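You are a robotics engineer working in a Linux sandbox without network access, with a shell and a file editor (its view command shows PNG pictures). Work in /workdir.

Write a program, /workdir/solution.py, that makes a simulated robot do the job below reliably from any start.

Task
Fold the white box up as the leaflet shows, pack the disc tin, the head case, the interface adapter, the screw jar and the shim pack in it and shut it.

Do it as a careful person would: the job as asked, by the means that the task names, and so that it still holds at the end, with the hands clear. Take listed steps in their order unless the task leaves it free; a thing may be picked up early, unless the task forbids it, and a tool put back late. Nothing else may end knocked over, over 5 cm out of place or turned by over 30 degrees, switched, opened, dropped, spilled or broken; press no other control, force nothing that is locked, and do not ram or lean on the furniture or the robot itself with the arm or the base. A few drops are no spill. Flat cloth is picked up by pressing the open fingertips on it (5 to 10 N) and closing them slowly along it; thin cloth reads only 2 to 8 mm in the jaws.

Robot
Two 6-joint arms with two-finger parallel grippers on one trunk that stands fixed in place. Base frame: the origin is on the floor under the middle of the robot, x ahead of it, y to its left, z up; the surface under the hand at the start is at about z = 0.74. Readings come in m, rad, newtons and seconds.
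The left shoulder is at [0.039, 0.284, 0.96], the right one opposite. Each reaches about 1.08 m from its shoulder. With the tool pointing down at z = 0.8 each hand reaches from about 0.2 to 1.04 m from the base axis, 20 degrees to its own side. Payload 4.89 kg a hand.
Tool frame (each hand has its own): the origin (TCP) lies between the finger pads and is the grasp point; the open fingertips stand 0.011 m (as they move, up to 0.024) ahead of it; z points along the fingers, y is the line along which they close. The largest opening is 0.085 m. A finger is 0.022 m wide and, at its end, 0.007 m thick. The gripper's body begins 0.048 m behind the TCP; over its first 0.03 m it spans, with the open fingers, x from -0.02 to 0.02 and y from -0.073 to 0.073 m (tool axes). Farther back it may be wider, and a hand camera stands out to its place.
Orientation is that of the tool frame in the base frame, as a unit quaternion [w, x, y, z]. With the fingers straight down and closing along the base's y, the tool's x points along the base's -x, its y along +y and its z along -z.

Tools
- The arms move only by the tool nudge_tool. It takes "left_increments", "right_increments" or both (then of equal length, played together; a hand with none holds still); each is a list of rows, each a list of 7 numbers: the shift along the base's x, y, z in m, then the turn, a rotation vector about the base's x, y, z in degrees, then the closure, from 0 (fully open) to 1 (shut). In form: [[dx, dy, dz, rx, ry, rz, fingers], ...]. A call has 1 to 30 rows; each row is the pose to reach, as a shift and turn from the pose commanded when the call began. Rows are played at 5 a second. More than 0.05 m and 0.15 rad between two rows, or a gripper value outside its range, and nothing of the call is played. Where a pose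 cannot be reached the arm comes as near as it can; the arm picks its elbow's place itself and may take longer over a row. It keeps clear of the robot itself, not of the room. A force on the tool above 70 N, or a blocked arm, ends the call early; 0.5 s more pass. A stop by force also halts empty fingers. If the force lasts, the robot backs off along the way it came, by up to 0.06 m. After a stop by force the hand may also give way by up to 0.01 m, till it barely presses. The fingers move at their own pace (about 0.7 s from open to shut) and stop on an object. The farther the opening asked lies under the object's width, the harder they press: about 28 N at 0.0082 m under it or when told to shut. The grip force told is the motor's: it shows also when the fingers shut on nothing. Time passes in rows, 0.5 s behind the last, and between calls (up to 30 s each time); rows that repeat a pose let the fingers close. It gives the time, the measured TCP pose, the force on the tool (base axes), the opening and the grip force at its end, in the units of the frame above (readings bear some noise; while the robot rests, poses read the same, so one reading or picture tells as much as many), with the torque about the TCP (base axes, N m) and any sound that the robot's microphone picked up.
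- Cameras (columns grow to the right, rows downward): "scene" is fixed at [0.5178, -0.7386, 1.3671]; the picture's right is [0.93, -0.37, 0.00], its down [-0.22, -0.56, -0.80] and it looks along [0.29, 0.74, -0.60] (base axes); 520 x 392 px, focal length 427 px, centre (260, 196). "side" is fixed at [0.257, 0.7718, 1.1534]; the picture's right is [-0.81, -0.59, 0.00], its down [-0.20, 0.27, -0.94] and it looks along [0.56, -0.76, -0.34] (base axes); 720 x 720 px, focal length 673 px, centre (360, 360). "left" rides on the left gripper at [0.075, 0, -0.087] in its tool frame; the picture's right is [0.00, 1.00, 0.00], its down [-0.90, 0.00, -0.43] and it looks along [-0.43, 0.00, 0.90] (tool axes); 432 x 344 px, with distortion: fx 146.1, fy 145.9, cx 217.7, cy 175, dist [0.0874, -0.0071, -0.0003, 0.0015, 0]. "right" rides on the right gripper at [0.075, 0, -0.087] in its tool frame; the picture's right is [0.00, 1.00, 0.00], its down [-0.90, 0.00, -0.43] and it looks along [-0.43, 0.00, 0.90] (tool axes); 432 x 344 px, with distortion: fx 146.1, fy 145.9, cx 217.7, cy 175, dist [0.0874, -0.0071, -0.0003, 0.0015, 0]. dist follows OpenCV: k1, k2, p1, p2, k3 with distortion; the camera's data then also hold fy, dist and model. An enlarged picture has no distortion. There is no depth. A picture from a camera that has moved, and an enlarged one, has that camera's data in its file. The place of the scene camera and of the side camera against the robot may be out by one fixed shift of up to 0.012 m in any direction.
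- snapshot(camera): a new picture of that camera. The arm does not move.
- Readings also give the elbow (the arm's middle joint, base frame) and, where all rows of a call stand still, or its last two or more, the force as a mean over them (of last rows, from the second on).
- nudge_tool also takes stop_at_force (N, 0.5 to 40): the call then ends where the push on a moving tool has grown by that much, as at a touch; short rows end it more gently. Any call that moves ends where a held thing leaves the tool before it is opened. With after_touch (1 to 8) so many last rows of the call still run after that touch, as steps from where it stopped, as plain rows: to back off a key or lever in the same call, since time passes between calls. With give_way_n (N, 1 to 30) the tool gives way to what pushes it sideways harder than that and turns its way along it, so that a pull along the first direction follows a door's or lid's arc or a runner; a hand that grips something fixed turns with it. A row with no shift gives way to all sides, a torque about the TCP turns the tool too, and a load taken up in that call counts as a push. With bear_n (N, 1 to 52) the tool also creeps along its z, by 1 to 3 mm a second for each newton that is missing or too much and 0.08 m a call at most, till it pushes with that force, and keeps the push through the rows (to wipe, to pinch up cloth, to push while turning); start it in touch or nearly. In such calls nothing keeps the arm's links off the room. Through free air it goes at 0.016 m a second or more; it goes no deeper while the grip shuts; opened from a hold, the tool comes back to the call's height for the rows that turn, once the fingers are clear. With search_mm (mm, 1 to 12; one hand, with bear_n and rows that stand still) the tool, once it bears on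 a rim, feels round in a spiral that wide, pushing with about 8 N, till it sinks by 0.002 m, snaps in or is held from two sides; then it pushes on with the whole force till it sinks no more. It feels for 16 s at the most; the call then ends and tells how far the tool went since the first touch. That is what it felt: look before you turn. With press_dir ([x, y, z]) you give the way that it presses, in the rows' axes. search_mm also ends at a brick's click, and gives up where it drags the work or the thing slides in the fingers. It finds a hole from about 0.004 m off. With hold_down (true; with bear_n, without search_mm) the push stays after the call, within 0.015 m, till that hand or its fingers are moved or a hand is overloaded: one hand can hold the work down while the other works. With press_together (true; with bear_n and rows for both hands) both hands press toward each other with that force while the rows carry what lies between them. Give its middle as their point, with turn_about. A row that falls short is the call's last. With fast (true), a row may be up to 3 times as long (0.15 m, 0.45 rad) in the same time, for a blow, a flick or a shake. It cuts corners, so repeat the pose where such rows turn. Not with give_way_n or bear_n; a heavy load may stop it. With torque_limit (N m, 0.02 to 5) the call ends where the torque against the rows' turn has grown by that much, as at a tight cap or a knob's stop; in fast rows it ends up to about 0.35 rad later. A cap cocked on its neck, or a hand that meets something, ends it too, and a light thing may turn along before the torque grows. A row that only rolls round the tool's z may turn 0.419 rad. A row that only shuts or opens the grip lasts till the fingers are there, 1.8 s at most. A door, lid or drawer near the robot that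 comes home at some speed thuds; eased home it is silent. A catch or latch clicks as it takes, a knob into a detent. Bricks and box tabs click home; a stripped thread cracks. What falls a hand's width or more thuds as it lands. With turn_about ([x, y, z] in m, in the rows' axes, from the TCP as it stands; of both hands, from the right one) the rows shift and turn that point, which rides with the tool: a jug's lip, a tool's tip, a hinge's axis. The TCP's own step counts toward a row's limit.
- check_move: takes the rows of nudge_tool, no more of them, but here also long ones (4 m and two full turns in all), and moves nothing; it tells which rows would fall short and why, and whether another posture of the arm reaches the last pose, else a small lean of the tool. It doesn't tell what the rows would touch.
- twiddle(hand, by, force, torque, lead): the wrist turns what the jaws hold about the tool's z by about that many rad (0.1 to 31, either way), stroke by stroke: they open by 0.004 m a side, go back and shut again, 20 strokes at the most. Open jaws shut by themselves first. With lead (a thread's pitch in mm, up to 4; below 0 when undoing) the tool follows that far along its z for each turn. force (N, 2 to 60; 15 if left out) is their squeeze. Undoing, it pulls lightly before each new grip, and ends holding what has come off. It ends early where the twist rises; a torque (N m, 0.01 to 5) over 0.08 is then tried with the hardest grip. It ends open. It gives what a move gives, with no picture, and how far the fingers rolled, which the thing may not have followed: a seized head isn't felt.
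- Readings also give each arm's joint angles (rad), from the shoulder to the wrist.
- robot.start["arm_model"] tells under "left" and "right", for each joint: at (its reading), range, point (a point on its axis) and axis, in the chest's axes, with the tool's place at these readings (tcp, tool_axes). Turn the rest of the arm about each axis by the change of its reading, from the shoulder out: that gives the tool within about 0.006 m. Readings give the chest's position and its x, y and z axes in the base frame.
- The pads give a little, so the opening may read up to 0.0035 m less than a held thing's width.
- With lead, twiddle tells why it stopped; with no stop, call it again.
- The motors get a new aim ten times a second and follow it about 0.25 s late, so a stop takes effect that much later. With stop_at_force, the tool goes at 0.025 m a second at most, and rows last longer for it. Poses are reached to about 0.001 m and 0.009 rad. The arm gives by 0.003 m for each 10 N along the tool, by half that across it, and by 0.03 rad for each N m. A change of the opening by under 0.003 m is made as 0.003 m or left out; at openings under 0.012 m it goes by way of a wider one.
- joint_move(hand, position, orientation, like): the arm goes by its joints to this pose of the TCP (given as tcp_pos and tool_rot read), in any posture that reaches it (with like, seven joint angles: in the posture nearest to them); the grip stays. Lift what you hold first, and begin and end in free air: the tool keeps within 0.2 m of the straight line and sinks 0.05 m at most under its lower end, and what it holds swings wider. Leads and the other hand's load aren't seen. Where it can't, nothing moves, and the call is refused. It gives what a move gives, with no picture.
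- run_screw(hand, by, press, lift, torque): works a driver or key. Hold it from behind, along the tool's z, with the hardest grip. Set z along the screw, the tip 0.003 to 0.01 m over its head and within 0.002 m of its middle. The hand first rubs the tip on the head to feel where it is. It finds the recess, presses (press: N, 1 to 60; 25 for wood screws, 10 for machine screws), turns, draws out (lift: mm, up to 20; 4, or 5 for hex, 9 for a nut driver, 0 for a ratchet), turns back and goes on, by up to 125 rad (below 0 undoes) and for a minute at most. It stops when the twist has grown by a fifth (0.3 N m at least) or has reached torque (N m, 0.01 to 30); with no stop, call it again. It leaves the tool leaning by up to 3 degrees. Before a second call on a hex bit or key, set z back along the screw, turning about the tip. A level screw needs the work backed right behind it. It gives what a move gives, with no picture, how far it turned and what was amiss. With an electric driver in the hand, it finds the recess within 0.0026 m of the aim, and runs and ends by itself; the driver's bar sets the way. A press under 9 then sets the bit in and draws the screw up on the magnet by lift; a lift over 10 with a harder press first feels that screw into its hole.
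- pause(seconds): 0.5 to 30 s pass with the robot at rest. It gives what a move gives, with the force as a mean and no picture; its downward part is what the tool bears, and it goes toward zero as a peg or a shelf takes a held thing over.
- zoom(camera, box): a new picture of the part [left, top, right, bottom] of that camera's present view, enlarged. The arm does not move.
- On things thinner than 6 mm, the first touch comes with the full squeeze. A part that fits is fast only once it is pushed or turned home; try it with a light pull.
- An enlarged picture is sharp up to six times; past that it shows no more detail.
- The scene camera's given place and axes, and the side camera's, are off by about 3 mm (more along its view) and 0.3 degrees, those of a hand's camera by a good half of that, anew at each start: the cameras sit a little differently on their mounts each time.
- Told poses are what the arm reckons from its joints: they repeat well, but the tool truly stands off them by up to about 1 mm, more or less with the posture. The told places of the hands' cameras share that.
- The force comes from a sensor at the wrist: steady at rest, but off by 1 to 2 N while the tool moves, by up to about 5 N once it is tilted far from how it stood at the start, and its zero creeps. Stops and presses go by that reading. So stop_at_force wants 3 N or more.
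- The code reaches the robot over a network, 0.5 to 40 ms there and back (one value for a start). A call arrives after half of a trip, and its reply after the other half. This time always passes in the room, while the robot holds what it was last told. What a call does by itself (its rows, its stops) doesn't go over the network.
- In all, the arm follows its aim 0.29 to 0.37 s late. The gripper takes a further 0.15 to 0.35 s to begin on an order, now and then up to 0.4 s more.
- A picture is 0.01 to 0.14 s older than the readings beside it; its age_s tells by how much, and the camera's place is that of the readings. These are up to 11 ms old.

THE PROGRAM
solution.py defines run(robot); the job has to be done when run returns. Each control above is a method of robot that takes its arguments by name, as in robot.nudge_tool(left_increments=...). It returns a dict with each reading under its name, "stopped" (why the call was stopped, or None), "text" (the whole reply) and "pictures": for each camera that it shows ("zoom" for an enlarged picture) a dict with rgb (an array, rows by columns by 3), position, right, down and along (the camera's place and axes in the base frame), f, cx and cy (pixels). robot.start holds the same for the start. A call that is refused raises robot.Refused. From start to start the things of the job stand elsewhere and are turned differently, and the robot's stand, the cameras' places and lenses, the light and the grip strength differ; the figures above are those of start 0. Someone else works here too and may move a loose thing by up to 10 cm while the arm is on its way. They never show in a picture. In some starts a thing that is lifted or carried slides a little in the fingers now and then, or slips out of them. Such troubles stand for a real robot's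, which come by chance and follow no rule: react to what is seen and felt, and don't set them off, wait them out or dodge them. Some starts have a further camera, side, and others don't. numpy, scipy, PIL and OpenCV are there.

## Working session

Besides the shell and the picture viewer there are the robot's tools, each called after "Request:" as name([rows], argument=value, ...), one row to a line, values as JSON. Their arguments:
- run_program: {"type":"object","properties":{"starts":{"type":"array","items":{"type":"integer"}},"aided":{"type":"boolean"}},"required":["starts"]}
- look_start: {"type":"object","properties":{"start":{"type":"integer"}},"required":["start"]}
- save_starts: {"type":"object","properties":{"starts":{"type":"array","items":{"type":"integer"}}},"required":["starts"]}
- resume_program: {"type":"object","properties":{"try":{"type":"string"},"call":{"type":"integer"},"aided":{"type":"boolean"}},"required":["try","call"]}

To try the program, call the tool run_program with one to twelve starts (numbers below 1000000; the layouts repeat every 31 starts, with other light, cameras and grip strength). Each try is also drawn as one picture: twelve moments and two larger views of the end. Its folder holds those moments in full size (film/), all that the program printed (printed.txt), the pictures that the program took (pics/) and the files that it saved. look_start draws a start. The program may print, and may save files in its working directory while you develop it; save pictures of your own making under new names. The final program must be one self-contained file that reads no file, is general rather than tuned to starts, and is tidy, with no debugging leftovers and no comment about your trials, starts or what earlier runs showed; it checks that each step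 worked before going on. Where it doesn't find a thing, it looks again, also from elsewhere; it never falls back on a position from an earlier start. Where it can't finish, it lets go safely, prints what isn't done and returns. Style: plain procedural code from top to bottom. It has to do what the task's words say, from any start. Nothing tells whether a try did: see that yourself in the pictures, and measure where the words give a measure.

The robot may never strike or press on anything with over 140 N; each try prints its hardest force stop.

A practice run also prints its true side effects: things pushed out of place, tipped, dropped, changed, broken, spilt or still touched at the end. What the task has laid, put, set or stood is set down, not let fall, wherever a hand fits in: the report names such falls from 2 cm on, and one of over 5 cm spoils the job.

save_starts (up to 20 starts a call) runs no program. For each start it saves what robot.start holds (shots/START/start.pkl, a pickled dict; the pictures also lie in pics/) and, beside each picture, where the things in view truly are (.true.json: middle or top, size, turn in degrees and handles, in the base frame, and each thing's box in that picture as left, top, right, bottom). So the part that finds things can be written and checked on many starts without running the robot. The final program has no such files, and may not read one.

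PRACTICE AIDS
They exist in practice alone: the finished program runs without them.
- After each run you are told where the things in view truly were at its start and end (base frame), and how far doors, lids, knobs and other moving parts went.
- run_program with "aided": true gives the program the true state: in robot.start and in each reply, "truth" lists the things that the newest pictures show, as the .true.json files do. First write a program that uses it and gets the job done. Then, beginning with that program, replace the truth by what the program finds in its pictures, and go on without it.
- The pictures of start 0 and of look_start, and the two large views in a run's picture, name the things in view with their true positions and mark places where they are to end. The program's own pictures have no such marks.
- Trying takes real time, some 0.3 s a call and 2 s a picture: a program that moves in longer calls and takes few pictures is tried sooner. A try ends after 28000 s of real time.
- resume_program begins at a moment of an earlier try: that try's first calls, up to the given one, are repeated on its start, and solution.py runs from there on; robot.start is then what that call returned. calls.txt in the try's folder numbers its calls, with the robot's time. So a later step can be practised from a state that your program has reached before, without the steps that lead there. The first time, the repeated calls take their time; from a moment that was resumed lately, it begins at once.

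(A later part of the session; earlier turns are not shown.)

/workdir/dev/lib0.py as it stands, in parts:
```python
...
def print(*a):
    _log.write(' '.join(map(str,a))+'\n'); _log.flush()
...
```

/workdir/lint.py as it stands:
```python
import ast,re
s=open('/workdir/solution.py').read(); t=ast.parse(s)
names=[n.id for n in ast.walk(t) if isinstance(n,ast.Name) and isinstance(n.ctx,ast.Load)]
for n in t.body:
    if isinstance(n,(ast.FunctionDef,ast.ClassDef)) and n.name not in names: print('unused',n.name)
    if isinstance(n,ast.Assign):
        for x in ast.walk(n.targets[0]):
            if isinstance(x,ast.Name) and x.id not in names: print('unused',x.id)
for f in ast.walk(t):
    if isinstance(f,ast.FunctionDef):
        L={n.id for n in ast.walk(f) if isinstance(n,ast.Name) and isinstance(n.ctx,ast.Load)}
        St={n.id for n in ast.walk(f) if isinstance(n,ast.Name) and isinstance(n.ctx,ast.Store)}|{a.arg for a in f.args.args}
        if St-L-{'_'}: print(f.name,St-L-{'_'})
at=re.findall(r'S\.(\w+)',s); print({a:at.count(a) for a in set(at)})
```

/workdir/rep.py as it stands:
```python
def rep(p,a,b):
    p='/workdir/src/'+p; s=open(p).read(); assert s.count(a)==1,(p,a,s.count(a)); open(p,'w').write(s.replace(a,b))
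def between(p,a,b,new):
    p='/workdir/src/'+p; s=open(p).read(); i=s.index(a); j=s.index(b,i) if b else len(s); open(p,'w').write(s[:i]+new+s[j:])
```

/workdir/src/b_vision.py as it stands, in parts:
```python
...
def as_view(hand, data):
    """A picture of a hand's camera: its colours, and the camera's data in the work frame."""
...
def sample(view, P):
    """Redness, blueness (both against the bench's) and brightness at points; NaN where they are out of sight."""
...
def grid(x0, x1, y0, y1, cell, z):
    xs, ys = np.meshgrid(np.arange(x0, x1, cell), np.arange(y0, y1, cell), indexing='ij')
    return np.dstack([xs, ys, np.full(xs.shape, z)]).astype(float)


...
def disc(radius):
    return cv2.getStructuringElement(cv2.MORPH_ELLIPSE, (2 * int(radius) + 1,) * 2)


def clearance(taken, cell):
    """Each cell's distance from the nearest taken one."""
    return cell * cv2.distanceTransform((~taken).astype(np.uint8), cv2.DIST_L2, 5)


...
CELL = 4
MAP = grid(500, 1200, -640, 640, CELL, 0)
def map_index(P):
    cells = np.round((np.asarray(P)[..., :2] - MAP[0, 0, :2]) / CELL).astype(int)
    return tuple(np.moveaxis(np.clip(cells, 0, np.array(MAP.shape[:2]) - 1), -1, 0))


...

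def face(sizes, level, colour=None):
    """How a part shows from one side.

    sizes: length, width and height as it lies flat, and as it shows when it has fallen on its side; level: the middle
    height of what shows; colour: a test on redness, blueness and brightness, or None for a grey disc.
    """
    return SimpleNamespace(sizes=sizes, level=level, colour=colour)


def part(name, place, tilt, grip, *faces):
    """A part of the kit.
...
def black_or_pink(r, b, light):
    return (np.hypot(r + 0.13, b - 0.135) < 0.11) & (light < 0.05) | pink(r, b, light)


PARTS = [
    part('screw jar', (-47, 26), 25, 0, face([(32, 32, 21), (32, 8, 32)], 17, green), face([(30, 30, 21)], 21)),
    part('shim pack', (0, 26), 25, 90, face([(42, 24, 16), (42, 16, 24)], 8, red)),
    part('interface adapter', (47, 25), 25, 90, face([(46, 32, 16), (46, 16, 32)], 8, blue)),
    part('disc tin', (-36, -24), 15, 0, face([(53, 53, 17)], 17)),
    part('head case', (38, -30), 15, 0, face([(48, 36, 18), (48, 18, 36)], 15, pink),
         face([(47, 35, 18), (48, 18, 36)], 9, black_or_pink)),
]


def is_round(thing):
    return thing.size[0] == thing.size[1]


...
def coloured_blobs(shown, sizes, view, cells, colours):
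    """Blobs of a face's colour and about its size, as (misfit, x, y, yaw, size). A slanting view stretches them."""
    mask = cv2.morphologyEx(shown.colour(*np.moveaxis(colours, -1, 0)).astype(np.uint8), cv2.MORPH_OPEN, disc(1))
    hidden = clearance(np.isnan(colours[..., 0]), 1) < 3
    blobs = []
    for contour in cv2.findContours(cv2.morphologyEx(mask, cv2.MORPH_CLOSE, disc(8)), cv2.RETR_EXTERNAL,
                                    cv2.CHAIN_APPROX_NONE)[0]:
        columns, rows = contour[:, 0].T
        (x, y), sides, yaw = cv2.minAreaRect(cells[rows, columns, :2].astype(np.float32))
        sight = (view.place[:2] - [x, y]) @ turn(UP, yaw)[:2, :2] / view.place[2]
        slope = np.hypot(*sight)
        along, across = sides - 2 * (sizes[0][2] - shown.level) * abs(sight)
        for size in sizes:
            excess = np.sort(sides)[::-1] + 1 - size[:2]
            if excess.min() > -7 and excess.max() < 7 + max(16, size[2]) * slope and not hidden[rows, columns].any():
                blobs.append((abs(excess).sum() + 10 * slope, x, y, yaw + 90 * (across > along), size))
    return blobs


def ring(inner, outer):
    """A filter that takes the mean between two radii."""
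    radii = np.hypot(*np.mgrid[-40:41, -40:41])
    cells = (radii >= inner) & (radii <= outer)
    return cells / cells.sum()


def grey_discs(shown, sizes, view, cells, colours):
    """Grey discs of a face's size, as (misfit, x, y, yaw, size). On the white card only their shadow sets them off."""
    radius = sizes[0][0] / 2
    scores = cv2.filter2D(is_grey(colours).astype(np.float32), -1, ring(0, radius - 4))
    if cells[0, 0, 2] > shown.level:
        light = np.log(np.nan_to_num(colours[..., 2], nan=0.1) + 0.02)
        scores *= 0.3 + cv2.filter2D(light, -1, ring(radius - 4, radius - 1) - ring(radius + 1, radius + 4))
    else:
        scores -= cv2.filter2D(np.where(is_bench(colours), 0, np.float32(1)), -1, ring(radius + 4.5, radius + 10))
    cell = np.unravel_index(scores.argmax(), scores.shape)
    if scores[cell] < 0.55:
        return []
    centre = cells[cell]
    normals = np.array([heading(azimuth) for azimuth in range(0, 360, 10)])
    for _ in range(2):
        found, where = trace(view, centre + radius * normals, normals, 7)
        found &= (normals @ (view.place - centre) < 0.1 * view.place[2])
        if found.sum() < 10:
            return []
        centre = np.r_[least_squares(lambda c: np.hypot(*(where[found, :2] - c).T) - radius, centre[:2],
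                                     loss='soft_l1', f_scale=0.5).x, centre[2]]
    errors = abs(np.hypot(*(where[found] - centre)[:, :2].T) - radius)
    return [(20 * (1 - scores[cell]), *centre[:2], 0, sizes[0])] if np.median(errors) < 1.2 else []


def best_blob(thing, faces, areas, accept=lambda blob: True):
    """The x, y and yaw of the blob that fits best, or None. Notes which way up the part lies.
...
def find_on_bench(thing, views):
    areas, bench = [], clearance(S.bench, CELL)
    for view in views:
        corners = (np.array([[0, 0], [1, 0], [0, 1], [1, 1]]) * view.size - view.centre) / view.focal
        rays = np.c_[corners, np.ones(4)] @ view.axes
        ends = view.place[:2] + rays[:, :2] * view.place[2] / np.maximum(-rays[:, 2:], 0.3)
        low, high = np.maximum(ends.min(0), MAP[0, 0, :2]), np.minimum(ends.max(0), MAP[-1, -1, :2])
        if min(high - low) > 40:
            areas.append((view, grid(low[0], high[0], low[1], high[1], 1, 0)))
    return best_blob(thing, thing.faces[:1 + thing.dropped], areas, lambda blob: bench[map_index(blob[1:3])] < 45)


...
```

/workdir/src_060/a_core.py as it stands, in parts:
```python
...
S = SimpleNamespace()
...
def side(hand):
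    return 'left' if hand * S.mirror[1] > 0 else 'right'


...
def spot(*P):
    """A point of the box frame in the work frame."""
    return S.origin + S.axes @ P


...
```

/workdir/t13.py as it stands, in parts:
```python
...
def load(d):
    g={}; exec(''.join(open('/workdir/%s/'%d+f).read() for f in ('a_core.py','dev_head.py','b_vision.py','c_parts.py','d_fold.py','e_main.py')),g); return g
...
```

```bash
cd /workdir; grep -A14 "\[513\]" runs/061_start6235/log.txt | cut -c1-170; cat > t14.py <<'E'
import sys,glob,pickle,numpy as np,os
os.chdir('/tmp')
exec(''.join(open('/workdir/src/'+f).read() for f in ('a_core.py','dev_head.py','b_vision.py','c_parts.py','d_fold.py','e_main.py')))
from PIL import Image
tiles=[]
for d in sorted(glob.glob('/workdir/runs/061_*')):
    P=pickle.load(open(d+'/pics.pkl','rb')); ST=pickle.load(open(d+'/states.pkl','rb'))
    Z=[e for e in P if e['k']=='zoom']
    es=[e for e in Z if e['tag']=='flipped']+[e for e in Z if e['tag']=='pack'][-2:-1]
    for e in es:
        vars(S).update(ST[e['n']-1]); S.reply=e['reply']
        v=as_view(B if side(B)==e['kw']['camera'] else F,e['reply']['pictures']['zoom'])
        c=e['truth']['head case']['centre']; x,y=1000*c[0],1000*c[1]*S.mirror[1]
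        col=sample(v,grid(x-6,x+6,y-6,y+6,1,2*(1000*c[2]-740))).reshape(-1,3); al=sample(v,grid(x-80,x+80,y-80,y+80,2,0)).reshape(-1,3)
        if np.isfinite(col).all():
            dark=col[np.argsort(col[:,2])[:50]].mean(0)
            print(d[-4:],e['tag'],dark.round(3).tolist(),'around',np.nanpercentile(al[:,2],[5,50]).round(3).tolist())
        tiles.append(Image.fromarray(np.asarray(e['reply']['pictures']['zoom']['rgb'],np.uint8)).resize((324,258)))
im=Image.new('RGB',(324*6,258*2))
for i,t in enumerate(tiles): im.paste(t,(324*(i%6),258*(i//6)))
im.save('/workdir/m.png')
for d in sorted(glob.glob('/workdir/runs/05[69]_*')):
    if not os.path.exists(d+'/pics.pkl'): continue
    P=pickle.load(open(d+'/pics.pkl','rb'))
    out=[]
    for cam in ('left','right'):
        e=[e for e in P if e['k']=='zoom' and e['kw']['camera']==cam][3]
        out.append(float(((np.median(np.asarray(e['reply']['pictures']['zoom']['rgb']).mean(2))/255)**2.2).round(3)))
    print(out,end=' ')
E
timeout 500 python3 t14.py
```

```text
[513] gripped head case B[195 421  28] F[0 0 1] w48.0 g21 [647  -6  -1] t0 BaWa 51,LeLiWi 40?,Li 50,LiFl 97?,RiLiWi 38
  # 515 ['stopped in row 19 (left hand): the held thing left the tool; the commanded pose is now the measured one']
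[515] lowered 38.1 B[194 293  67] F[0 1 1] w2.9 g2 [647  -6  -1] t0 BaWa 51,LeLiWi 40,Li 50,LiFl 97,RiLiWi 38
[523] relocated [646.8  -6.4  -0.5] 89 [647  -6  -1] t0 BaWa 51?,LeLiWi 40?,Li 50,LiFl 97,RiLiWi 38
   in box head case None [0.848, 0.313, 0.758] 116.0
   found head case [852.9 316.2 117.3] [0.848, 0.313, 0.758] 116.0
   found head case [855.5 314.5 117.9] [0.848, 0.313, 0.758] 116.0
[550] gripped head case B[202 321  28] F[-1  1  1] w48.0 g22 [647  -6  -1] t0 BaWa 51,LeLiWi 40,Li 50,LiFl 97,RiLiWi 38
  # 554 ["stopped in row 6 (left hand): the force on the tool changed by as much as was asked; the commanded pose now lies on the row's line, as far along as the tool got
[554] lowered 2.5 B[ 38 -34  31] F[0 1 1] w48.0 g20 [647  -6  -1] t0 BaWa 51,LeLiWi 40?,Li 50?,LiFl 97?,RiLiWi 38?
[562] relocated [646.7  -6.3  -0.6] 87 [647  -6  -1] t0 BaWa 51?,LeLiWi 40?,Li 50,LiFl 97,RiLiWi 38
   in box head case None [0.684, -0.045, 0.761] 179.0
   found head case [684.  -38.1   0. ] [0.684, -0.045, 0.761] 179.0
[585] lag -1 [647  -6  -1] t0 BaWa 51?,LeLiWi 40?,Li 50,LiFl 97,RiLiWi 38
[590] relocated [646.9  -6.4  -0.6] 85 [647  -6  -1] t0 BaWa 51?,LeLiWi 40?,Li 50,LiFl 97,RiLiWi 38
6232 flipped [-0.087, 0.161, 0.022] around [0.025, 0.086]
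6235 flipped [-0.09, 0.174, 0.042] around [0.054, 0.137]
6243 flipped [-0.021, -0.925, 0.128] around [0.063, 0.099]
6243 pack [-0.018, -0.992, 0.096] around [0.054, 0.109]
6247 flipped [-0.098, 0.171, 0.045] around [0.052, 0.119]
[0.104, 0.125] [0.095, 0.205] [0.075, 0.105] [0.095, 0.117] [0.073, 0.092] [0.141, 0.22] [0.088, 0.088] [0.099, 0.129] [0.101, 0.116] [0.108, 0.158] [0.083, 0.125] [0.108, 0.135] [0.06, 0.058] [0.11, 0.155] [0.104, 0.122] [0.118, 0.14] [0.068, 0.13] [0.085, 0.249] [0.085, 0.097] [0.128, 0.192] [0.084, 0.143] 
```

View /workdir/m.png

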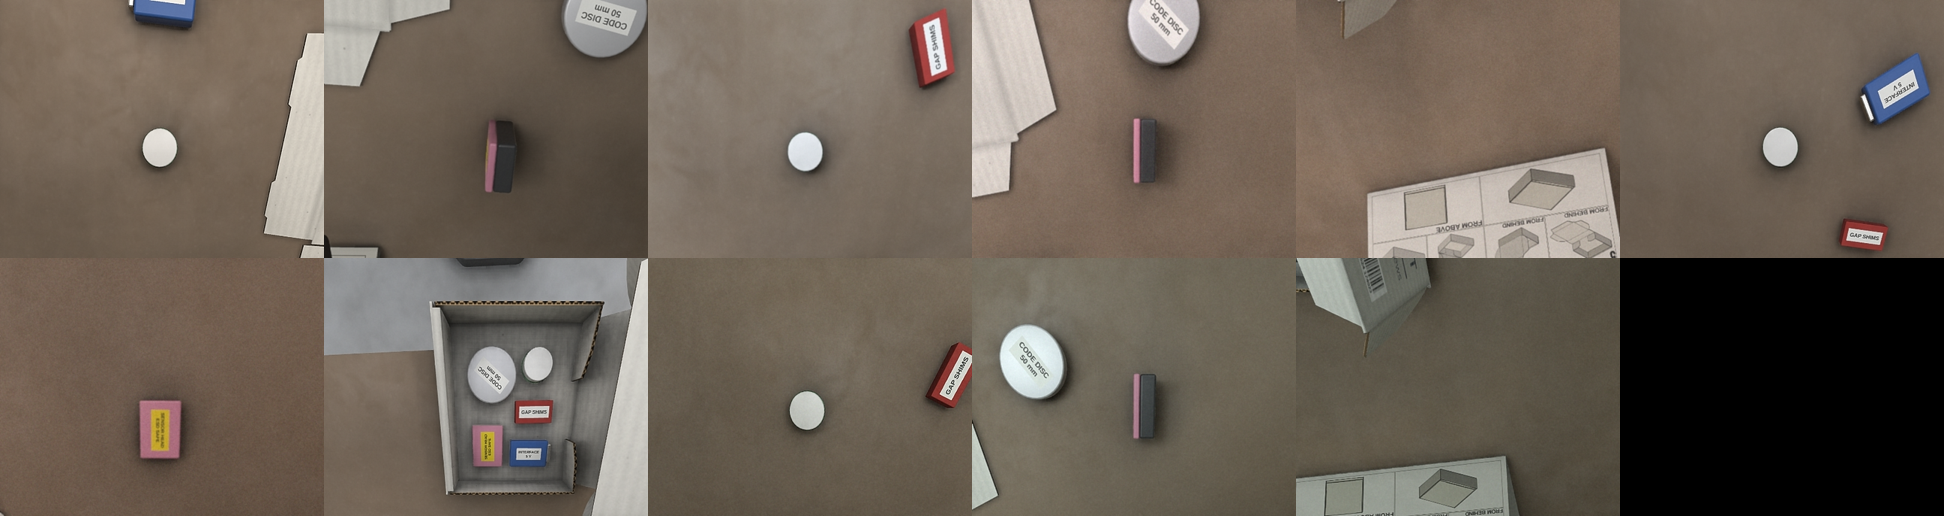

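```bash
cd /workdir; cat > t15.py <<'E'
import sys,glob,pickle,numpy as np,os
os.chdir('/tmp')
src=''.join(open('/workdir/src/'+f).read() for f in ('a_core.py','dev_head.py','b_vision.py','c_parts.py','d_fold.py','e_main.py'))
src=src.replace("                blobs.append((abs(excess)","                S.dbg.append((x,y,cv2.contourArea(contour)/np.prod(sides),abs(excess).sum()+10*slope,float(np.mean(abs(cv2.convexHull(contour).size*0)+cv2.contourArea(contour)/cv2.contourArea(cv2.convexHull(contour))))))\n                blobs.append((abs(excess)").replace("light < 0.05","light < %s"%sys.argv[2])
exec(src)
for d in (sorted(glob.glob('/workdir/runs/05[69]_*'))+sorted(glob.glob('/workdir/runs/061_*')))[int(sys.argv[1])::3]:
    if not os.path.exists(d+'/pics.pkl'): continue
    P=pickle.load(open(d+'/pics.pkl','rb')); ST=pickle.load(open(d+'/states.pkl','rb'))
    Z=[e for e in P if e['k']=='zoom']; st=ST[max(ST)]
    sv=[e for e in Z if e['tag']=='survey' and (ST[e['n']-1]['mirror']==st['mirror']).all()][:8]
    for e in sv+[e for e in Z if e['tag'] in('walls','pack','flipped')]:
        vars(S).update(ST[e['n']] if e['n'] in ST and 'bench' in ST[e['n']] else st); S.reply=e['reply']
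        v=as_view(B if side(B)==e['kw']['camera'] else F,e['reply']['pictures']['zoom'])
        for k,t in enumerate(PARTS+[SimpleNamespace(name='head case',faces=PARTS[4].faces[1:])]):
            if k==3 or t.name not in e['truth']: continue
            if k<5 and e['n']%4: continue
            u=SimpleNamespace(faces=t.faces[:1],dropped=k==5,size=t.faces[0].sizes[0]); S.dbg=[]
            find_on_bench(u,[v]); c=e['truth'][t.name]['centre']; bench=clearance(S.bench,CELL)
            for x,y,fill,mis,sol in S.dbg:
                if bench[map_index((x,y))]<45:
                    print(k,int(np.hypot(x-1000*c[0],y-1000*c[1]*S.mirror[1])<25),e['truth'][t.name]['tilt'],'%.2f %.2f %.0f %.0f %.0f'%(fill,sol,mis,x,y),d[-6:],e['tag'])
E
for i in 0 1 2; do timeout 560 python3 t15.py $i 0.075 > /tmp/o$i.txt 2>&1 & done; wait; cat /tmp/o[012].txt > /tmp/all.txt; python3 - <<'E'
import numpy as np
R=[l.split() for l in open('/tmp/all.txt') if l[0] in '012345' and len(l.split())>=9]
A=np.array([[float(v) for v in r[:8]] for r in R])
for k in (0,1,2,4,5):
  for ok in (1,0):
    a=A[(A[:,0]==k)&(A[:,1]==ok)]
    if len(a): print(k,ok,len(a),'fill',np.percentile(a[:,3],[0,5,50,95,100]).round(2),'sol',np.percentile(a[:,4],[0,5,50,95,100]).round(2),'mis',np.percentile(a[:,5],[0,5,50,95]).round(0))
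print('true fallen'); 
for r in R:
    if r[0]=='5' and r[1]=='1' and float(r[2])>45: print(r[3:8],end=' ')
print('\nsolid false')
for r in R:
    if r[0]=='5' and r[1]=='0' and float(r[4])>0.93: print(r[3:])
E
```

```text
0 1 43 fill [0.77 0.78 0.79 0.81 0.83] sol [0.97 0.98 0.98 0.99 0.99] mis [ 2.  2.  4. 17.]
1 1 79 fill [0.84 0.92 0.96 0.99 1.  ] sol [0.94 0.96 0.99 1.   1.  ] mis [ 5.  6.  7. 27.]
2 1 62 fill [0.86 0.9  0.95 0.99 1.  ] sol [0.89 0.92 0.98 1.   1.  ] mis [ 6.  6.  8. 24.]
4 1 41 fill [0.45 0.93 0.95 0.99 1.  ] sol [0.47 0.97 0.97 1.   1.  ] mis [ 3.  4. 11. 15.]
5 1 178 fill [0.44 0.63 0.94 0.97 1.  ] sol [0.46 0.74 0.97 0.99 1.  ] mis [ 7.  9. 22. 39.]
5 0 253 fill [0.08 0.22 0.32 0.91 0.93] sol [0.13 0.31 0.54 0.93 0.96] mis [ 4.  5. 13. 60.]
true fallen
['0.96', '0.98', '8', '751', '468'] ['0.63', '0.69', '17', '756', '472'] ['0.63', '0.69', '33', '756', '472'] ['0.98', '0.99', '8', '753', '467'] ['0.80', '0.88', '17', '743', '-21'] ['0.93', '0.97', '10', '846', '409'] ['0.61', '0.76', '35', '847', '416'] ['0.63', '0.75', '36', '848', '414'] ['0.60', '0.74', '36', '847', '416'] ['0.64', '0.77', '25', '848', '415'] ['0.64', '0.77', '35', '848', '415'] ['0.97', '0.99', '9', '846', '409'] ['0.87', '0.94', '10', '853', '316'] ['0.87', '0.94', '24', '853', '316'] ['0.89', '0.95', '11', '853', '317'] ['0.89', '0.95', '23', '853', '317'] ['0.90', '0.96', '11', '853', '316'] ['0.90', '0.96', '24', '853', '316'] ['0.91', '0.95', '7', '853', '313'] ['0.95', '0.98', '9', '684', '-39'] ['0.95', '0.98', '21', '684', '-39'] 
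solid false
['0.92', '0.95', '22', '964', '-616', 'tart13', 'pack']
['0.92', '0.95', '16', '938', '615', 'tart29', 'survey']
['0.92', '0.95', '32', '938', '615', 'tart29', 'survey']
['0.93', '0.96', '14', '939', '614', 'tart29', 'pack']
['0.93', '0.96', '30', '939', '614', 'tart29', 'pack']
['0.87', '0.94', '77', '916', '-616', 'tart33', 'survey']
['0.86', '0.94', '72', '916', '-616', 'rt3755', 'pack']
['0.91', '0.94', '15', '913', '612', 'rt4407', 'survey']
['0.91', '0.94', '31', '913', '612', 'rt4407', 'survey']
['0.84', '0.94', '76', '914', '-616', 'rt6235', 'pack']
```

```bash
cd /workdir; python3 - <<'E'
R=[l.split() for l in open('/tmp/all.txt') if l[0] in '012345' and len(l.split())>=9]
print([r[3:] for r in R if r[0]=='5' and r[1]=='0' and float(r[3])>0.5 and abs(float(r[7]))<595])
print([r for r in R if r[0]=='4' and float(r[3])<0.9])
E
```

```text
[['0.54', '0.81', '12', '755', '89', 'tart16', 'pack'], ['0.52', '0.74', '12', '756', '88', 'tart16', 'pack'], ['0.56', '0.85', '20', '1019', '-149', 'tart31', 'survey'], ['0.53', '0.71', '24', '939', '-573', 'tart28', 'survey'], ['0.57', '0.74', '14', '705', '89', 'tart28', 'walls'], ['0.62', '0.83', '12', '704', '87', 'rt4628', 'walls'], ['0.65', '0.84', '13', '704', '86', 'rt4628', 'walls'], ['0.62', '0.82', '14', '704', '88', 'rt4628', 'pack'], ['0.64', '0.81', '14', '704', '87', 'rt4628', 'pack'], ['0.65', '0.85', '15', '704', '88', 'rt4628', 'pack'], ['0.66', '0.81', '15', '704', '87', 'rt4628', 'pack'], ['0.62', '0.79', '12', '706', '87', 'rt4628', 'pack'], ['0.63', '0.80', '14', '706', '87', 'rt4628', 'pack'], ['0.66', '0.83', '16', '707', '87', 'rt4628', 'pack'], ['0.67', '0.85', '14', '706', '87', 'rt4628', 'pack'], ['0.62', '0.79', '14', '707', '87', 'rt4628', 'pack'], ['0.64', '0.83', '14', '706', '87',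 'rt4628', 'pack'], ['0.60', '0.74', '13', '708', '86', 'rt6235', 'pack'], ['0.53', '0.71', '10', '707', '87', 'rt6235', 'pack']]
[['4', '1', '0', '0.45', '0.47', '12', '708', '-113', 'rt4212', 'pack']]
```

```bash
cd /workdir; python3 - <<'E'
from rep import *
rep('b_vision.py','''def face(sizes, level, colour=None):''','''def face(sizes, level, colour=None, fill=0):''')
rep('b_vision.py','''    height of what shows; colour: a test on redness, blueness and brightness, or None for a grey disc.
    """
    return SimpleNamespace(sizes=sizes, level=level, colour=colour)''','''    height of what shows; colour: a test on redness, blueness and brightness, or None for a grey disc; fill: the share
    of its rectangle that it must cover, to tell it from shadows.
    """
    return SimpleNamespace(sizes=sizes, level=level, colour=colour, fill=fill)''')
rep('b_vision.py',"(light < 0.05)","(light < 0.075)")
rep('b_vision.py',"9, black_or_pink))","9, black_or_pink, 0.7))")
rep('b_vision.py','''        sight = (view.place[:2] - [x, y])''','''        if hidden[rows, columns].any() or cv2.contourArea(contour) < shown.fill * np.prod(sides):
            continue
        sight = (view.place[:2] - [x, y])''')
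rep('b_vision.py'," * slope and not hidden[rows, columns].any():"," * slope:")
rep('b_vision.py','''    return best_blob(thing, thing.faces[:1 + thing.dropped], areas, lambda blob: bench[map_index(blob[1:3])] < 45)''','''    return best_blob(thing, thing.faces[:1 + thing.dropped], areas,
                     lambda blob: bench[map_index(blob[1:3])] < 45 and abs(blob[2]) < MAP[-1, -1, 1] - 40)''')
E
for i in 0 1 2; do timeout 500 python3 t13.py $i > /tmp/o$i.txt 2>&1 & done; wait; cat /tmp/o[012].txt | sed -E "s/\('head case', '[a-z]+', \[[^]]*\], 'own'\),? ?//g"; cat src/x_dry.py | grep -n "thing\.\|PARTS"
```

```text
6_start13 True 2 2 [('screw jar', 'full', [660.0, -15.0, 0.0], 'FALSE'), ]
6_start21 True 2 2 []
6_start29 True 2 2 [('screw jar', 'full', [663.0, -13.0, 0.0], 'FALSE'), ]
6_start33 True 2 2 []
start3535 True 2 2 [('screw jar', 'bench', [683.0, -217.0, 0.0], 'FALSE'), ('screw jar', 'full', [616.0, -35.0, 0.0], 'FALSE'), ]
start4212 True 2 2 [('screw jar', 'empty', [595.0, 60.0, 0.0], 'FALSE'), ('screw jar', 'full', [618.0, -18.0, 0.0], 'FALSE'), ]
start4849 True 2 2 []
6_start16 True 2 2 []
6_start26 True 2 2 [('screw jar', 'full', [665.0, -13.0, 0.0], 'FALSE'), ]
6_start31 True 2 2 [('screw jar', 'empty', [599.0, 54.0, 0.0], 'FALSE'), ('screw jar', 'full', [623.0, -31.0, 0.0], 'FALSE'), ]
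start3102 True 2 2 []
start3755 True 2 2 [('screw jar', 'empty', [581.0, 41.0, 0.0], 'FALSE'), ]
start4407 True 2 2 []
start5073 True 2 0 [('screw jar', 'empty', [596.0, 55.0, 0.0], 'FALSE'), ]
6_start18 True 2 2 [('screw jar', 'full', [616.0, -31.0, 0.0], 'FALSE'), ]
6_start28 True 2 2 [('screw jar', 'empty', [597.0, 56.0, 0.0], 'FALSE'), ]
6_start32 True 2 2 []
start3332 True 2 2 [('screw jar', 'full', [613.0, -17.0, 0.0], 'FALSE'), ]
start3998 True 2 2 [('screw jar', 'empty', [599.0, 54.0, 0.0], 'FALSE'), ('screw jar', 'full', [611.0, -17.0, 0.0], 'FALSE'), ]
start4628 True 2 2 [('screw jar', 'empty', [595.0, 56.0, 0.0], 'FALSE'), ]
start5294 True 2 2 [('screw jar', 'full', [612.0, -16.0, 0.0], 'FALSE'), ]
7:            if t['name'] in [p.name for p in PARTS]+['white box']: W[t['name']]=np.array([1000*t['centre'][0],1000*t['centre'][1],t['yaw']])
18:def find_on_bench(thing,views): return _w()[thing.name].copy()
19:def find_in_box(thing,views): return np.r_[spot(*thing.place,0)[:2],90 if thing.tilt==25 else 0]
36:def set_aside(thing): print('  aside',thing.name,S.parts[thing.name]); _sa(thing); W[thing.name]=S.parts[thing.name].copy()
```

```bash
cd /workdir; cat > t16.py <<'E'
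import sys,glob,pickle,numpy as np,os
os.chdir('/tmp')
src=''.join(open('/workdir/src/'+f).read() for f in ('a_core.py','dev_head.py','b_vision.py','c_parts.py','d_fold.py','e_main.py'))
src=src.replace("    return [(20 * (1 - scores[cell])","    S.dbg=(centre[0],centre[1],scores[cell],found.sum(),np.median(errors),np.percentile(errors,80))\n    return [(20 * (1 - scores[cell])")
exec(src)
for d in (sorted(glob.glob('/workdir/runs/05[69]_*'))+sorted(glob.glob('/workdir/runs/061_*')))[int(sys.argv[1])::3]:
    if not os.path.exists(d+'/pics.pkl'): continue
    P=pickle.load(open(d+'/pics.pkl','rb')); ST=pickle.load(open(d+'/states.pkl','rb'))
    Z=[e for e in P if e['k']=='zoom']; st=ST[max(ST)]
    sv=[e for e in Z if e['tag']=='survey' and (ST[e['n']-1]['mirror']==st['mirror']).all()][:(8 if '061' not in d else 40)]
    for e in sv+[e for e in Z if e['tag'] in('walls','pack','flipped')]:
        vars(S).update(ST[e['n']] if e['n'] in ST and 'bench' in ST[e['n']] else st); S.reply=e['reply']
        v=as_view(B if side(B)==e['kw']['camera'] else F,e['reply']['pictures']['zoom'])
        over=abs(v.place-spot(-10,-25,320)).max()<30 and e['tag']!='survey'
        for name,fc in (('screw jar',PARTS[0].faces[1:]),('disc tin',PARTS[3].faces)):
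            if name not in e['truth']: continue
            u=SimpleNamespace(faces=fc,dropped=False,size=fc[0].sizes[0]); S.dbg=None
            r=(find_in_box if over else find_on_bench)(u,[v]); t=e['truth'][name]; c=t['centre']
            if r is not None:
                ok=np.hypot(r[0]-1000*c[0],r[1]-1000*c[1]*S.mirror[1])<12 and (name=='disc tin' or t['tilt']>170)
                print(int(name=='disc tin'),int(over),int(ok),*np.round(S.dbg[2:],2))
E
for i in 0 1 2; do timeout 560 python3 t16.py $i > /tmp/o$i.txt 2>&1 & done; wait; cat /tmp/o[012].txt > /tmp/all.txt; python3 - <<'E'
import numpy as np
A=np.loadtxt('/tmp/all.txt')
for k in (0,1):
 for ov in (0,1):
  for ok in (1,0):
    a=A[(A[:,0]==k)&(A[:,1]==ov)&(A[:,2]==ok)]
    if len(a): print('tin' if k else 'jar','box' if ov else 'bench',ok,len(a),*[(n,np.percentile(a[:,3+i],[0,10,50,90,100]).round(2).tolist()) for i,n in enumerate(('score','n','med','p80'))])
E
```

```text
jar bench 1 37 ('score', [0.7, 0.87, 1.0, 1.0, 1.0]) ('n', [10.0, 12.6, 21.0, 36.0, 36.0]) ('med', [0.01, 0.03, 0.09, 0.18, 0.31]) ('p80', [0.03, 0.04, 0.18, 0.33, 0.35])
jar bench 0 9 ('score', [0.56, 0.58, 0.59, 0.71, 0.72]) ('n', [11.0, 11.8, 13.0, 18.4, 20.0]) ('med', [0.71, 0.73, 0.93, 1.08, 1.17]) ('p80', [1.27, 1.28, 1.37, 2.83, 2.84])
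jar box 1 34 ('score', [1.34, 1.41, 1.79, 2.0, 2.03]) ('n', [10.0, 10.0, 24.0, 24.0, 24.0]) ('med', [0.01, 0.02, 0.12, 0.19, 0.23]) ('p80', [0.02, 0.03, 0.26, 0.33, 0.35])
jar box 0 82 ('score', [0.55, 0.59, 0.64, 0.95, 1.08]) ('n', [10.0, 11.0, 12.0, 17.0, 19.0]) ('med', [0.32, 0.49, 0.91, 1.15, 1.2]) ('p80', [0.7, 1.11, 1.6, 3.33, 3.98])
tin bench 1 117 ('score', [0.61, 0.97, 1.0, 1.0, 1.0]) ('n', [10.0, 13.6, 19.0, 22.0, 36.0]) ('med', [0.04, 0.08, 0.17, 0.31, 0.7]) ('p80', [0.07, 0.19, 0.35, 0.5, 0.96])
tin box 1 102 ('score', [1.24, 1.32, 1.54, 1.72, 1.92]) ('n', [23.0, 23.0, 31.5, 36.0, 36.0]) ('med', [0.16, 0.37, 0.57, 0.96, 1.09]) ('p80', [0.53, 0.77, 0.95, 1.13, 1.35])
tin box 0 23 ('score', [0.55, 0.56, 0.57, 0.61, 0.62]) ('n', [10.0, 13.0, 15.0, 17.0, 18.0]) ('med', [0.61, 0.68, 0.94, 1.08, 1.19]) ('p80', [1.22, 1.53, 2.17, 3.18, 4.56])
```

```bash
cd /workdir; python3 - <<'E'
from rep import *
rep('b_vision.py',"scores *= 0.3 + cv2.filter2D(light, -1, ring(radius - 4, radius - 1) - ring(radius + 1, radius + 4))","scores *= 0.2 + 0.67 * cv2.filter2D(light, -1, ring(radius - 4, radius - 1) - ring(radius + 1, radius + 4))")
rep('b_vision.py',"if scores[cell] < 0.55:","if scores[cell] < shown.fill:")
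rep('b_vision.py','''or None for a grey disc; fill: the share
    of its rectangle that it must cover, to tell it from shadows.''','''or None for a grey disc; fill: how well
    it must fill its shape, to tell it from shadows and labels.''')
rep('b_vision.py','''    part('screw jar', (-47, 26), 25, 0, face([(32, 32, 21), (32, 8, 32)], 17, green), face([(30, 30, 21)], 21)),''','''    part('screw jar', (-47, 26), 25, 0, face([(32, 32, 21), (32, 8, 32)], 17, green),
         face([(30, 30, 21)], 21, fill=0.78)),''')
rep('b_vision.py',"face([(53, 53, 17)], 17))","face([(53, 53, 17)], 17, fill=0.58))")
rep('b_vision.py',"9, black_or_pink, 0.7))","9, black_or_pink, fill=0.7))")
E
for i in 0 1 2; do timeout 560 python3 t16.py $i > /tmp/o$i.txt 2>&1 & done; wait; cat /tmp/o[012].txt > /tmp/all.txt; python3 - <<'E'
import numpy as np
A=np.loadtxt('/tmp/all.txt')
for k in (0,1):
 for ov in (0,1):
  for ok in (1,0):
    a=A[(A[:,0]==k)&(A[:,1]==ov)&(A[:,2]==ok)]
    if len(a): print('tin' if k else 'jar','box' if ov else 'bench',ok,len(a),*[(n,np.percentile(a[:,3+i],[0,10,50,90,100]).round(2).tolist()) for i,n in enumerate(('score','n','med','p80'))])
E
```

```text
jar bench 1 35 ('score', [0.86, 0.87, 1.0, 1.0, 1.0]) ('n', [10.0, 12.4, 21.0, 36.0, 36.0]) ('med', [0.01, 0.03, 0.1, 0.19, 0.31]) ('p80', [0.03, 0.04, 0.19, 0.33, 0.35])
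jar box 1 34 ('score', [0.9, 0.95, 1.2, 1.34, 1.36]) ('n', [10.0, 10.0, 24.0, 24.0, 24.0]) ('med', [0.01, 0.02, 0.12, 0.19, 0.23]) ('p80', [0.02, 0.03, 0.26, 0.33, 0.35])
tin bench 1 117 ('score', [0.61, 0.97, 1.0, 1.0, 1.0]) ('n', [10.0, 13.6, 19.0, 22.0, 36.0]) ('med', [0.04, 0.08, 0.17, 0.31, 0.7]) ('p80', [0.07, 0.19, 0.35, 0.5, 0.96])
tin box 1 102 ('score', [0.83, 0.89, 1.03, 1.15, 1.28]) ('n', [23.0, 23.0, 31.5, 36.0, 36.0]) ('med', [0.16, 0.37, 0.57, 0.96, 1.09]) ('p80', [0.53, 0.77, 0.95, 1.13, 1.35])
```

```bash
cd /workdir; python3 - <<'E'
from rep import *
between('b_vision.py',"PARTS = [","def is_round(thing)",'''PARTS = [
    part('disc tin', (-36, -24), 15, 0, face([(53, 53, 17)], 17, fill=0.58)),
    part('head case', (38, -30), 15, 0, face([(48, 36, 18), (48, 18, 36)], 15, pink),
         face([(47, 35, 18), (48, 18, 36)], 9, black_or_pink, fill=0.7)),
    part('interface adapter', (48, 26), 25, 90, face([(46, 32, 16), (46, 16, 32)], 8, blue)),
    part('screw jar', (-48, 27), 25, 0, face([(32, 32, 21), (32, 8, 32)], 17, green),
         face([(30, 30, 21)], 21, fill=0.78)),
    part('shim pack', (0, 26), 25, 90, face([(42, 24, 16), (42, 16, 24)], 8, red)),
]


''')
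rep('b_vision.py',"if np.median(errors) < 1.2 else []","if np.median(errors) < 1.8 else []")
E
./mk.sh x_dry.py; (timeout 500 python3 dry.py 0 1 2 3 5 7 > /tmp/d1.txt 2>&1 &  EDGE=630 timeout 500 python3 dry.py 13 16 26 29 > /tmp/d2.txt 2>&1 & timeout 500 python3 dry.py 8 9 10 20 30 22 > /tmp/d3.txt 2>&1 & wait); cat /tmp/d[123].txt | grep -E "': -|Trace|Stopped|Error" | head; cat /tmp/d[123].txt | grep -oE "'[a-z0-9 -]+': -?[0-9]+" | sort | uniq -c; grep -c aside /tmp/d[123].txt; python3 final.py; python3 lint.py | head -3
```

```text
     14 'hands': 10
      2 'hands': 6
      2 'hands': 9
      2 'l joint4': 2
      2 'l joint4': 9
      4 'l reach': 8
     68 'l reach': 9
     10 'r joint4': 2
     10 'r joint4': 9
      3 'r reach': 9
/tmp/d1.txt:11
/tmp/d2.txt:8
/tmp/d3.txt:15
1573 lines; longest 120
unused run
{'from_work': 3, 'folded': 5, 'mount': 7, 'box': 17, 'robot': 6, 'from_leaflet': 2, 'edge': 8, 'axes': 14, 'bench_colour': 4, 'bench': 5, 'clicks': 6, 'reply': 9, 'origin': 8, 'width': 5, 'mirror': 13, 'parts': 21}
```

Request:
run_program(starts=[7006,7008,7010,7012,7014,7016,7018,7020,7021,7023,7024,7025], aided=false)

```text
start 7006: the program ran to its end; ended at 792 s after 489 calls; force stops 0; side effects: none; picture: runs/062_start7006/film.png
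truly, at the start (base frame, m): white box middle [0.765, 0.023, 0.741], turned -164.0 degrees; disc tin middle [0.812, 0.448, 0.748], turned -85.0 degrees; white box inside top [0.766, 0.022, 0.743], turned -164.0 degrees; head case middle [0.923, 0.224, 0.749], turned 177.0 degrees; interface adapter middle [0.912, -0.346, 0.748], turned 39.0 degrees; screw jar middle [0.638, -0.291, 0.75], turned -105.0 degrees; shim pack middle [0.779, -0.392, 0.748], turned 102.0 degrees; white box right lid wing middle [0.725, -0.196, 0.741], turned to 0.0 degrees (shut 90.0, open 0.0); white box right back ear middle [0.687, -0.104, 0.741], turned to 0.0 degrees (shut 90.0, open 0.0); white box lid flap middle [0.846, -0.252, 0.741], turned to 0.0 degrees (shut 90.0, open 0.0); white box inner wall middle [0.722, 0.172, 0.741], turned to 0.0 degrees (shut 90.0, open 0.0); white box lid middle [0.82, -0.165, 0.741], turned to 0.0 degrees (shut 90.0, open 0.0); white box right front ear middle [0.631, 0.091, 0.741], turned to -0.0 degrees (shut 90.0, open 0.0); white box wall top middle [0.73, 0.147, 0.741], turned to -0.0 degrees (shut 90.0, open 0.0); white box front wall middle [0.737, 0.12, 0.741], turned to -0.0 degrees (shut 90.0, open 0.0); white box back wall middle [0.794, -0.073, 0.741], turned to -0.0 degrees (shut 90.0, open 0.0)
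truly, at the end (base frame, m): white box middle [0.703, 0.005, 0.741], turned -179.0 degrees; disc tin middle [0.669, 0.027, 0.751], turned -175.0 degrees; white box inside top [0.703, 0.003, 0.743], turned -179.0 degrees; head case middle [0.742, 0.037, 0.752], turned -177.0 degrees; interface adapter middle [0.753, -0.021, 0.751], turned -89.0 degrees; screw jar middle [0.658, -0.022, 0.753], turned 151.0 degrees; shim pack middle [0.705, -0.019, 0.751], turned -89.0 degrees; white box right front ear middle [0.644, 0.077, 0.766], turned to 89.6 degrees (shut 90.0, open 0.0); white box wall top middle [0.702, 0.078, 0.79], turned to 90.3 degrees (shut 90.0, open 0.0); white box right back ear middle [0.645, -0.067, 0.766], turned to 96.1 degrees (shut 90.0, open 0.0); white box front wall middle [0.702, 0.081, 0.766], turned to 89.4 degrees (shut 90.0, open 0.0); white box inner wall middle [0.702, 0.074, 0.766], turned to 88.9 degrees (shut 90.0, open 0.0); white box back wall middle [0.705, -0.072, 0.766], turned to 90.7 degrees (shut 90.0, open 0.0); white box lid flap middle [0.702, 0.068, 0.764], turned to 98.4 degrees (shut 90.0, open 0.0); white box left front ear middle [0.759, 0.079, 0.766], turned to 89.6 degrees (shut 90.0, open 0.0)
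truly, parts that move: white box right lid wing turns from 90 (shut) to 0 (open) degrees: 0 at the start, -7.5 to 94.4 on the way, 87.8 at the end; white box right back ear turns from 90 (shut) to 0 (open) degrees: 0 at the start, -4.4 to 164.4 on the way, 96.1 at the end; white box lid flap turns from 90 (shut) to 0 (open) degrees: 0 at the start, 0 to 166.3 on the way, 98.4 at the end; white box inner wall turns from 90 (shut) to 0 (open) degrees: 0 at the start, 0 to 107.7 on the way, 88.9 at the end; white box lid turns from 90 (shut) to 0 (open) degrees: 0 at the start, -1.5 to 91.8 on the way, 91.8 at the end; white box right front ear turns from 90 (shut) to 0 (open) degrees: -0 at the start, -4.5 to 147.2 on the way, 89.6 at the end; white box wall top turns from 90 (shut) to 0 (open) degrees: -0 at the start, -0 to 126.5 on the way, 90.3 at the end; white box front wall turns from 90 (shut) to 0 (open) degrees: -0 at the start, -0 to 90.3 on the way, 89.4 at the end

start 7008: the program ran to its end; ended at 803 s after 476 calls; force stops 0; side effects: none; picture: runs/062_start7008/film.png
truly, at the start (base frame, m): white box middle [0.814, -0.032, 0.741], turned 11.0 degrees; disc tin middle [0.944, 0.458, 0.748], turned -34.0 degrees; white box inside top [0.814, -0.03, 0.743], turned 11.0 degrees; head case middle [0.847, 0.373, 0.749], turned -40.0 degrees; interface adapter middle [0.727, -0.248, 0.748], turned -129.0 degrees; screw jar middle [0.638, -0.214, 0.75], turned 103.0 degrees; shim pack middle [0.687, -0.37, 0.748], turned 154.0 degrees; white box left front ear middle [0.726, -0.154, 0.741], turned to -0.0 degrees (shut 90.0, open 0.0); white box left lid wing middle [0.676, 0.144, 0.741], turned to 0.0 degrees (shut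 90.0, open 0.0); white box inner wall middle [0.844, -0.184, 0.741], turned to 0.0 degrees (shut 90.0, open 0.0); white box lid flap middle [0.758, 0.25, 0.741], turned to 0.0 degrees (shut 90.0, open 0.0); white box wall top middle [0.839, -0.157, 0.741], turned to -0.0 degrees (shut 90.0, open 0.0); white box front wall middle [0.834, -0.131, 0.741], turned to -0.0 degrees (shut 90.0, open 0.0); white box lid middle [0.775, 0.161, 0.741], turned to 0.0 degrees (shut 90.0, open 0.0); white box left side middle [0.705, -0.053, 0.741], turned to 0.0 degrees (shut 90.0, open 0.0); white box left back ear middle [0.686, 0.045, 0.741], turned to 0.0 degrees (shut 90.0, open 0.0)
truly, at the end (base frame, m): white box middle [0.702, -0.01, 0.741], turned -1.0 degrees; disc tin middle [0.667, -0.031, 0.751], turned 49.0 degrees; white box inside top [0.702, -0.008, 0.743], turned -1.0 degrees; head case middle [0.741, -0.042, 0.752], turned -3.0 degrees; interface adapter middle [0.752, 0.009, 0.751], turned -91.0 degrees; screw jar middle [0.658, 0.017, 0.753], turned 172.0 degrees; shim pack middle [0.705, 0.014, 0.751], turned -91.0 degrees; white box left front ear middle [0.643, -0.082, 0.766], turned to 89.6 degrees (shut 90.0, open 0.0); white box wall top middle [0.7, -0.084, 0.79], turned to 89.9 degrees (shut 90.0, open 0.0); white box front wall middle [0.7, -0.087, 0.766], turned to 89.4 degrees (shut 90.0, open 0.0); white box left back ear middle [0.644, 0.062, 0.765], turned to 96.4 degrees (shut 90.0, open 0.0); white box inner wall middle [0.7, -0.08, 0.766], turned to 89.2 degrees (shut 90.0, open 0.0); white box lid flap middle [0.7, -0.074, 0.763], turned to 96.8 degrees (shut 90.0, open 0.0); white box back wall middle [0.704, 0.066, 0.766], turned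 to 90.7 degrees (shut 90.0, open 0.0); white box right front ear middle [0.757, -0.085, 0.766], turned to 89.6 degrees (shut 90.0, open 0.0)
truly, parts that move: white box left front ear turns from 90 (shut) to 0 (open) degrees: -0 at the start, -5 to 146.9 on the way, 89.6 at the end; white box left lid wing turns from 90 (shut) to 0 (open) degrees: 0 at the start, -7.3 to 94.1 on the way, 87.8 at the end; white box inner wall turns from 90 (shut) to 0 (open) degrees: 0 at the start, 0 to 109.6 on the way, 89.2 at the end; white box lid flap turns from 90 (shut) to 0 (open) degrees: 0 at the start, -0.1 to 163.5 on the way, 96.8 at the end; white box wall top turns from 90 (shut) to 0 (open) degrees: -0 at the start, -0 to 124.9 on the way, 89.9 at the end; white box front wall turns from 90 (shut) to 0 (open) degrees: -0 at the start, -0 to 90 on the way, 89.4 at the end; white box lid turns from 90 (shut) to 0 (open) degrees: 0 at the start, -1.5 to 92 on the way, 92 at the end; white box left side turns from 90 (shut) to 0 (open) degrees: 0 at the start, 0 to 137 on the way, 90 at the end

start 7010: the program ran to its end; ended at 792 s after 454 calls; force stops 0; side effects: none; picture: runs/062_start7010/film.png
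truly, at the start (base frame, m): white box middle [0.804, 0.019, 0.741], turned 10.0 degrees; disc tin middle [0.755, 0.422, 0.748], turned 50.0 degrees; white box inside top [0.803, 0.021, 0.743], turned 10.0 degrees; head case middle [0.619, 0.041, 0.749], turned 84.0 degrees; interface adapter middle [1.079, -0.212, 0.748], turned 35.0 degrees; screw jar middle [0.626, -0.118, 0.75], turned -96.0 degrees; shim pack middle [0.697, -0.254, 0.748], turned -159.0 degrees; white box left lid wing middle [0.669, 0.197, 0.741], turned to 0.0 degrees (shut 90.0, open 0.0); white box left back ear middle [0.677, 0.098, 0.741], turned to 0.0 degrees (shut 90.0, open 0.0); white box lid middle [0.768, 0.213, 0.741], turned to 0.0 degrees (shut 90.0, open 0.0); white box lid flap middle [0.752, 0.302, 0.741], turned to 0.0 degrees (shut 90.0, open 0.0); white box back wall middle [0.786, 0.119, 0.741], turned to -0.0 degrees (shut 90.0, open 0.0); white box left side middle [0.695, 0.0, 0.741], turned to 0.0 degrees (shut 90.0, open 0.0); white box right lid wing middle [0.867, 0.234, 0.741], turned to 0.0 degrees (shut 90.0, open 0.0); white box left front ear middle [0.713, -0.101, 0.741], turned to -0.0 degrees (shut 90.0, open 0.0); white box inner wall middle [0.832, -0.133, 0.741], turned to 0.0 degrees (shut 90.0, open 0.0)
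truly, at the end (base frame, m): white box middle [0.695, -0.004, 0.741], turned -1.0 degrees; disc tin middle [0.66, -0.027, 0.751], turned 138.0 degrees; white box inside top [0.695, -0.003, 0.743], turned -1.0 degrees; head case middle [0.734, -0.037, 0.752], turned 179.0 degrees; interface adapter middle [0.744, 0.022, 0.751], turned 90.0 degrees; screw jar middle [0.65, 0.023, 0.753], turned -42.0 degrees; shim pack middle [0.697, 0.02, 0.751], turned -91.0 degrees; white box left front ear middle [0.636, -0.077, 0.765], turned to 89.6 degrees (shut 90.0, open 0.0); white box wall top middle [0.693, -0.078, 0.79], turned to 89.9 degrees (shut 90.0, open 0.0); white box left back ear middle [0.636, 0.067, 0.765], turned to 96.7 degrees (shut 90.0, open 0.0); white box front wall middle [0.693, -0.081, 0.766], turned to 89.4 degrees (shut 90.0, open 0.0); white box inner wall middle [0.694, -0.074, 0.766], turned to 89.2 degrees (shut 90.0, open 0.0); white box back wall middle [0.696, 0.072, 0.766], turned to 90.6 degrees (shut 90.0, open 0.0); white box lid flap middle [0.694, -0.068, 0.763], turned to 96.0 degrees (shut 90.0, open 0.0); white box right front ear middle [0.751, -0.079, 0.766], turned to 89.6 degrees (shut 90.0, open 0.0)
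truly, parts that move: white box left lid wing turns from 90 (shut) to 0 (open) degrees: 0 at the start, -7.2 to 94.3 on the way, 87.8 at the end; white box left back ear turns from 90 (shut) to 0 (open) degrees: 0 at the start, -3.5 to 165.4 on the way, 96.7 at the end; white box lid turns from 90 (shut) to 0 (open) degrees: 0 at the start, -1.5 to 92 on the way, 92 at the end; white box lid flap turns from 90 (shut) to 0 (open) degrees: 0 at the start, 0 to 162.5 on the way, 96 at the end; white box back wall turns from 90 (shut) to 0 (open) degrees: -0 at the start, -0.6 to 90.7 on the way, 90.6 at the end; white box left side turns from 90 (shut) to 0 (open) degrees: 0 at the start, 0 to 136.2 on the way, 90.3 at the end; white box right lid wing turns from 90 (shut) to 0 (open) degrees: 0 at the start, -1.3 to 91.1 on the way, 87.8 at the end; white box left front ear turns from 90 (shut) to 0 (open) degrees: -0 at the start, -3.5 to 147.1 on the way, 89.6 at the end

start 7012: the program ran to its end; ended at 780 s after 446 calls; force stops 0; side effects: none; picture: runs/062_start7012/film.png
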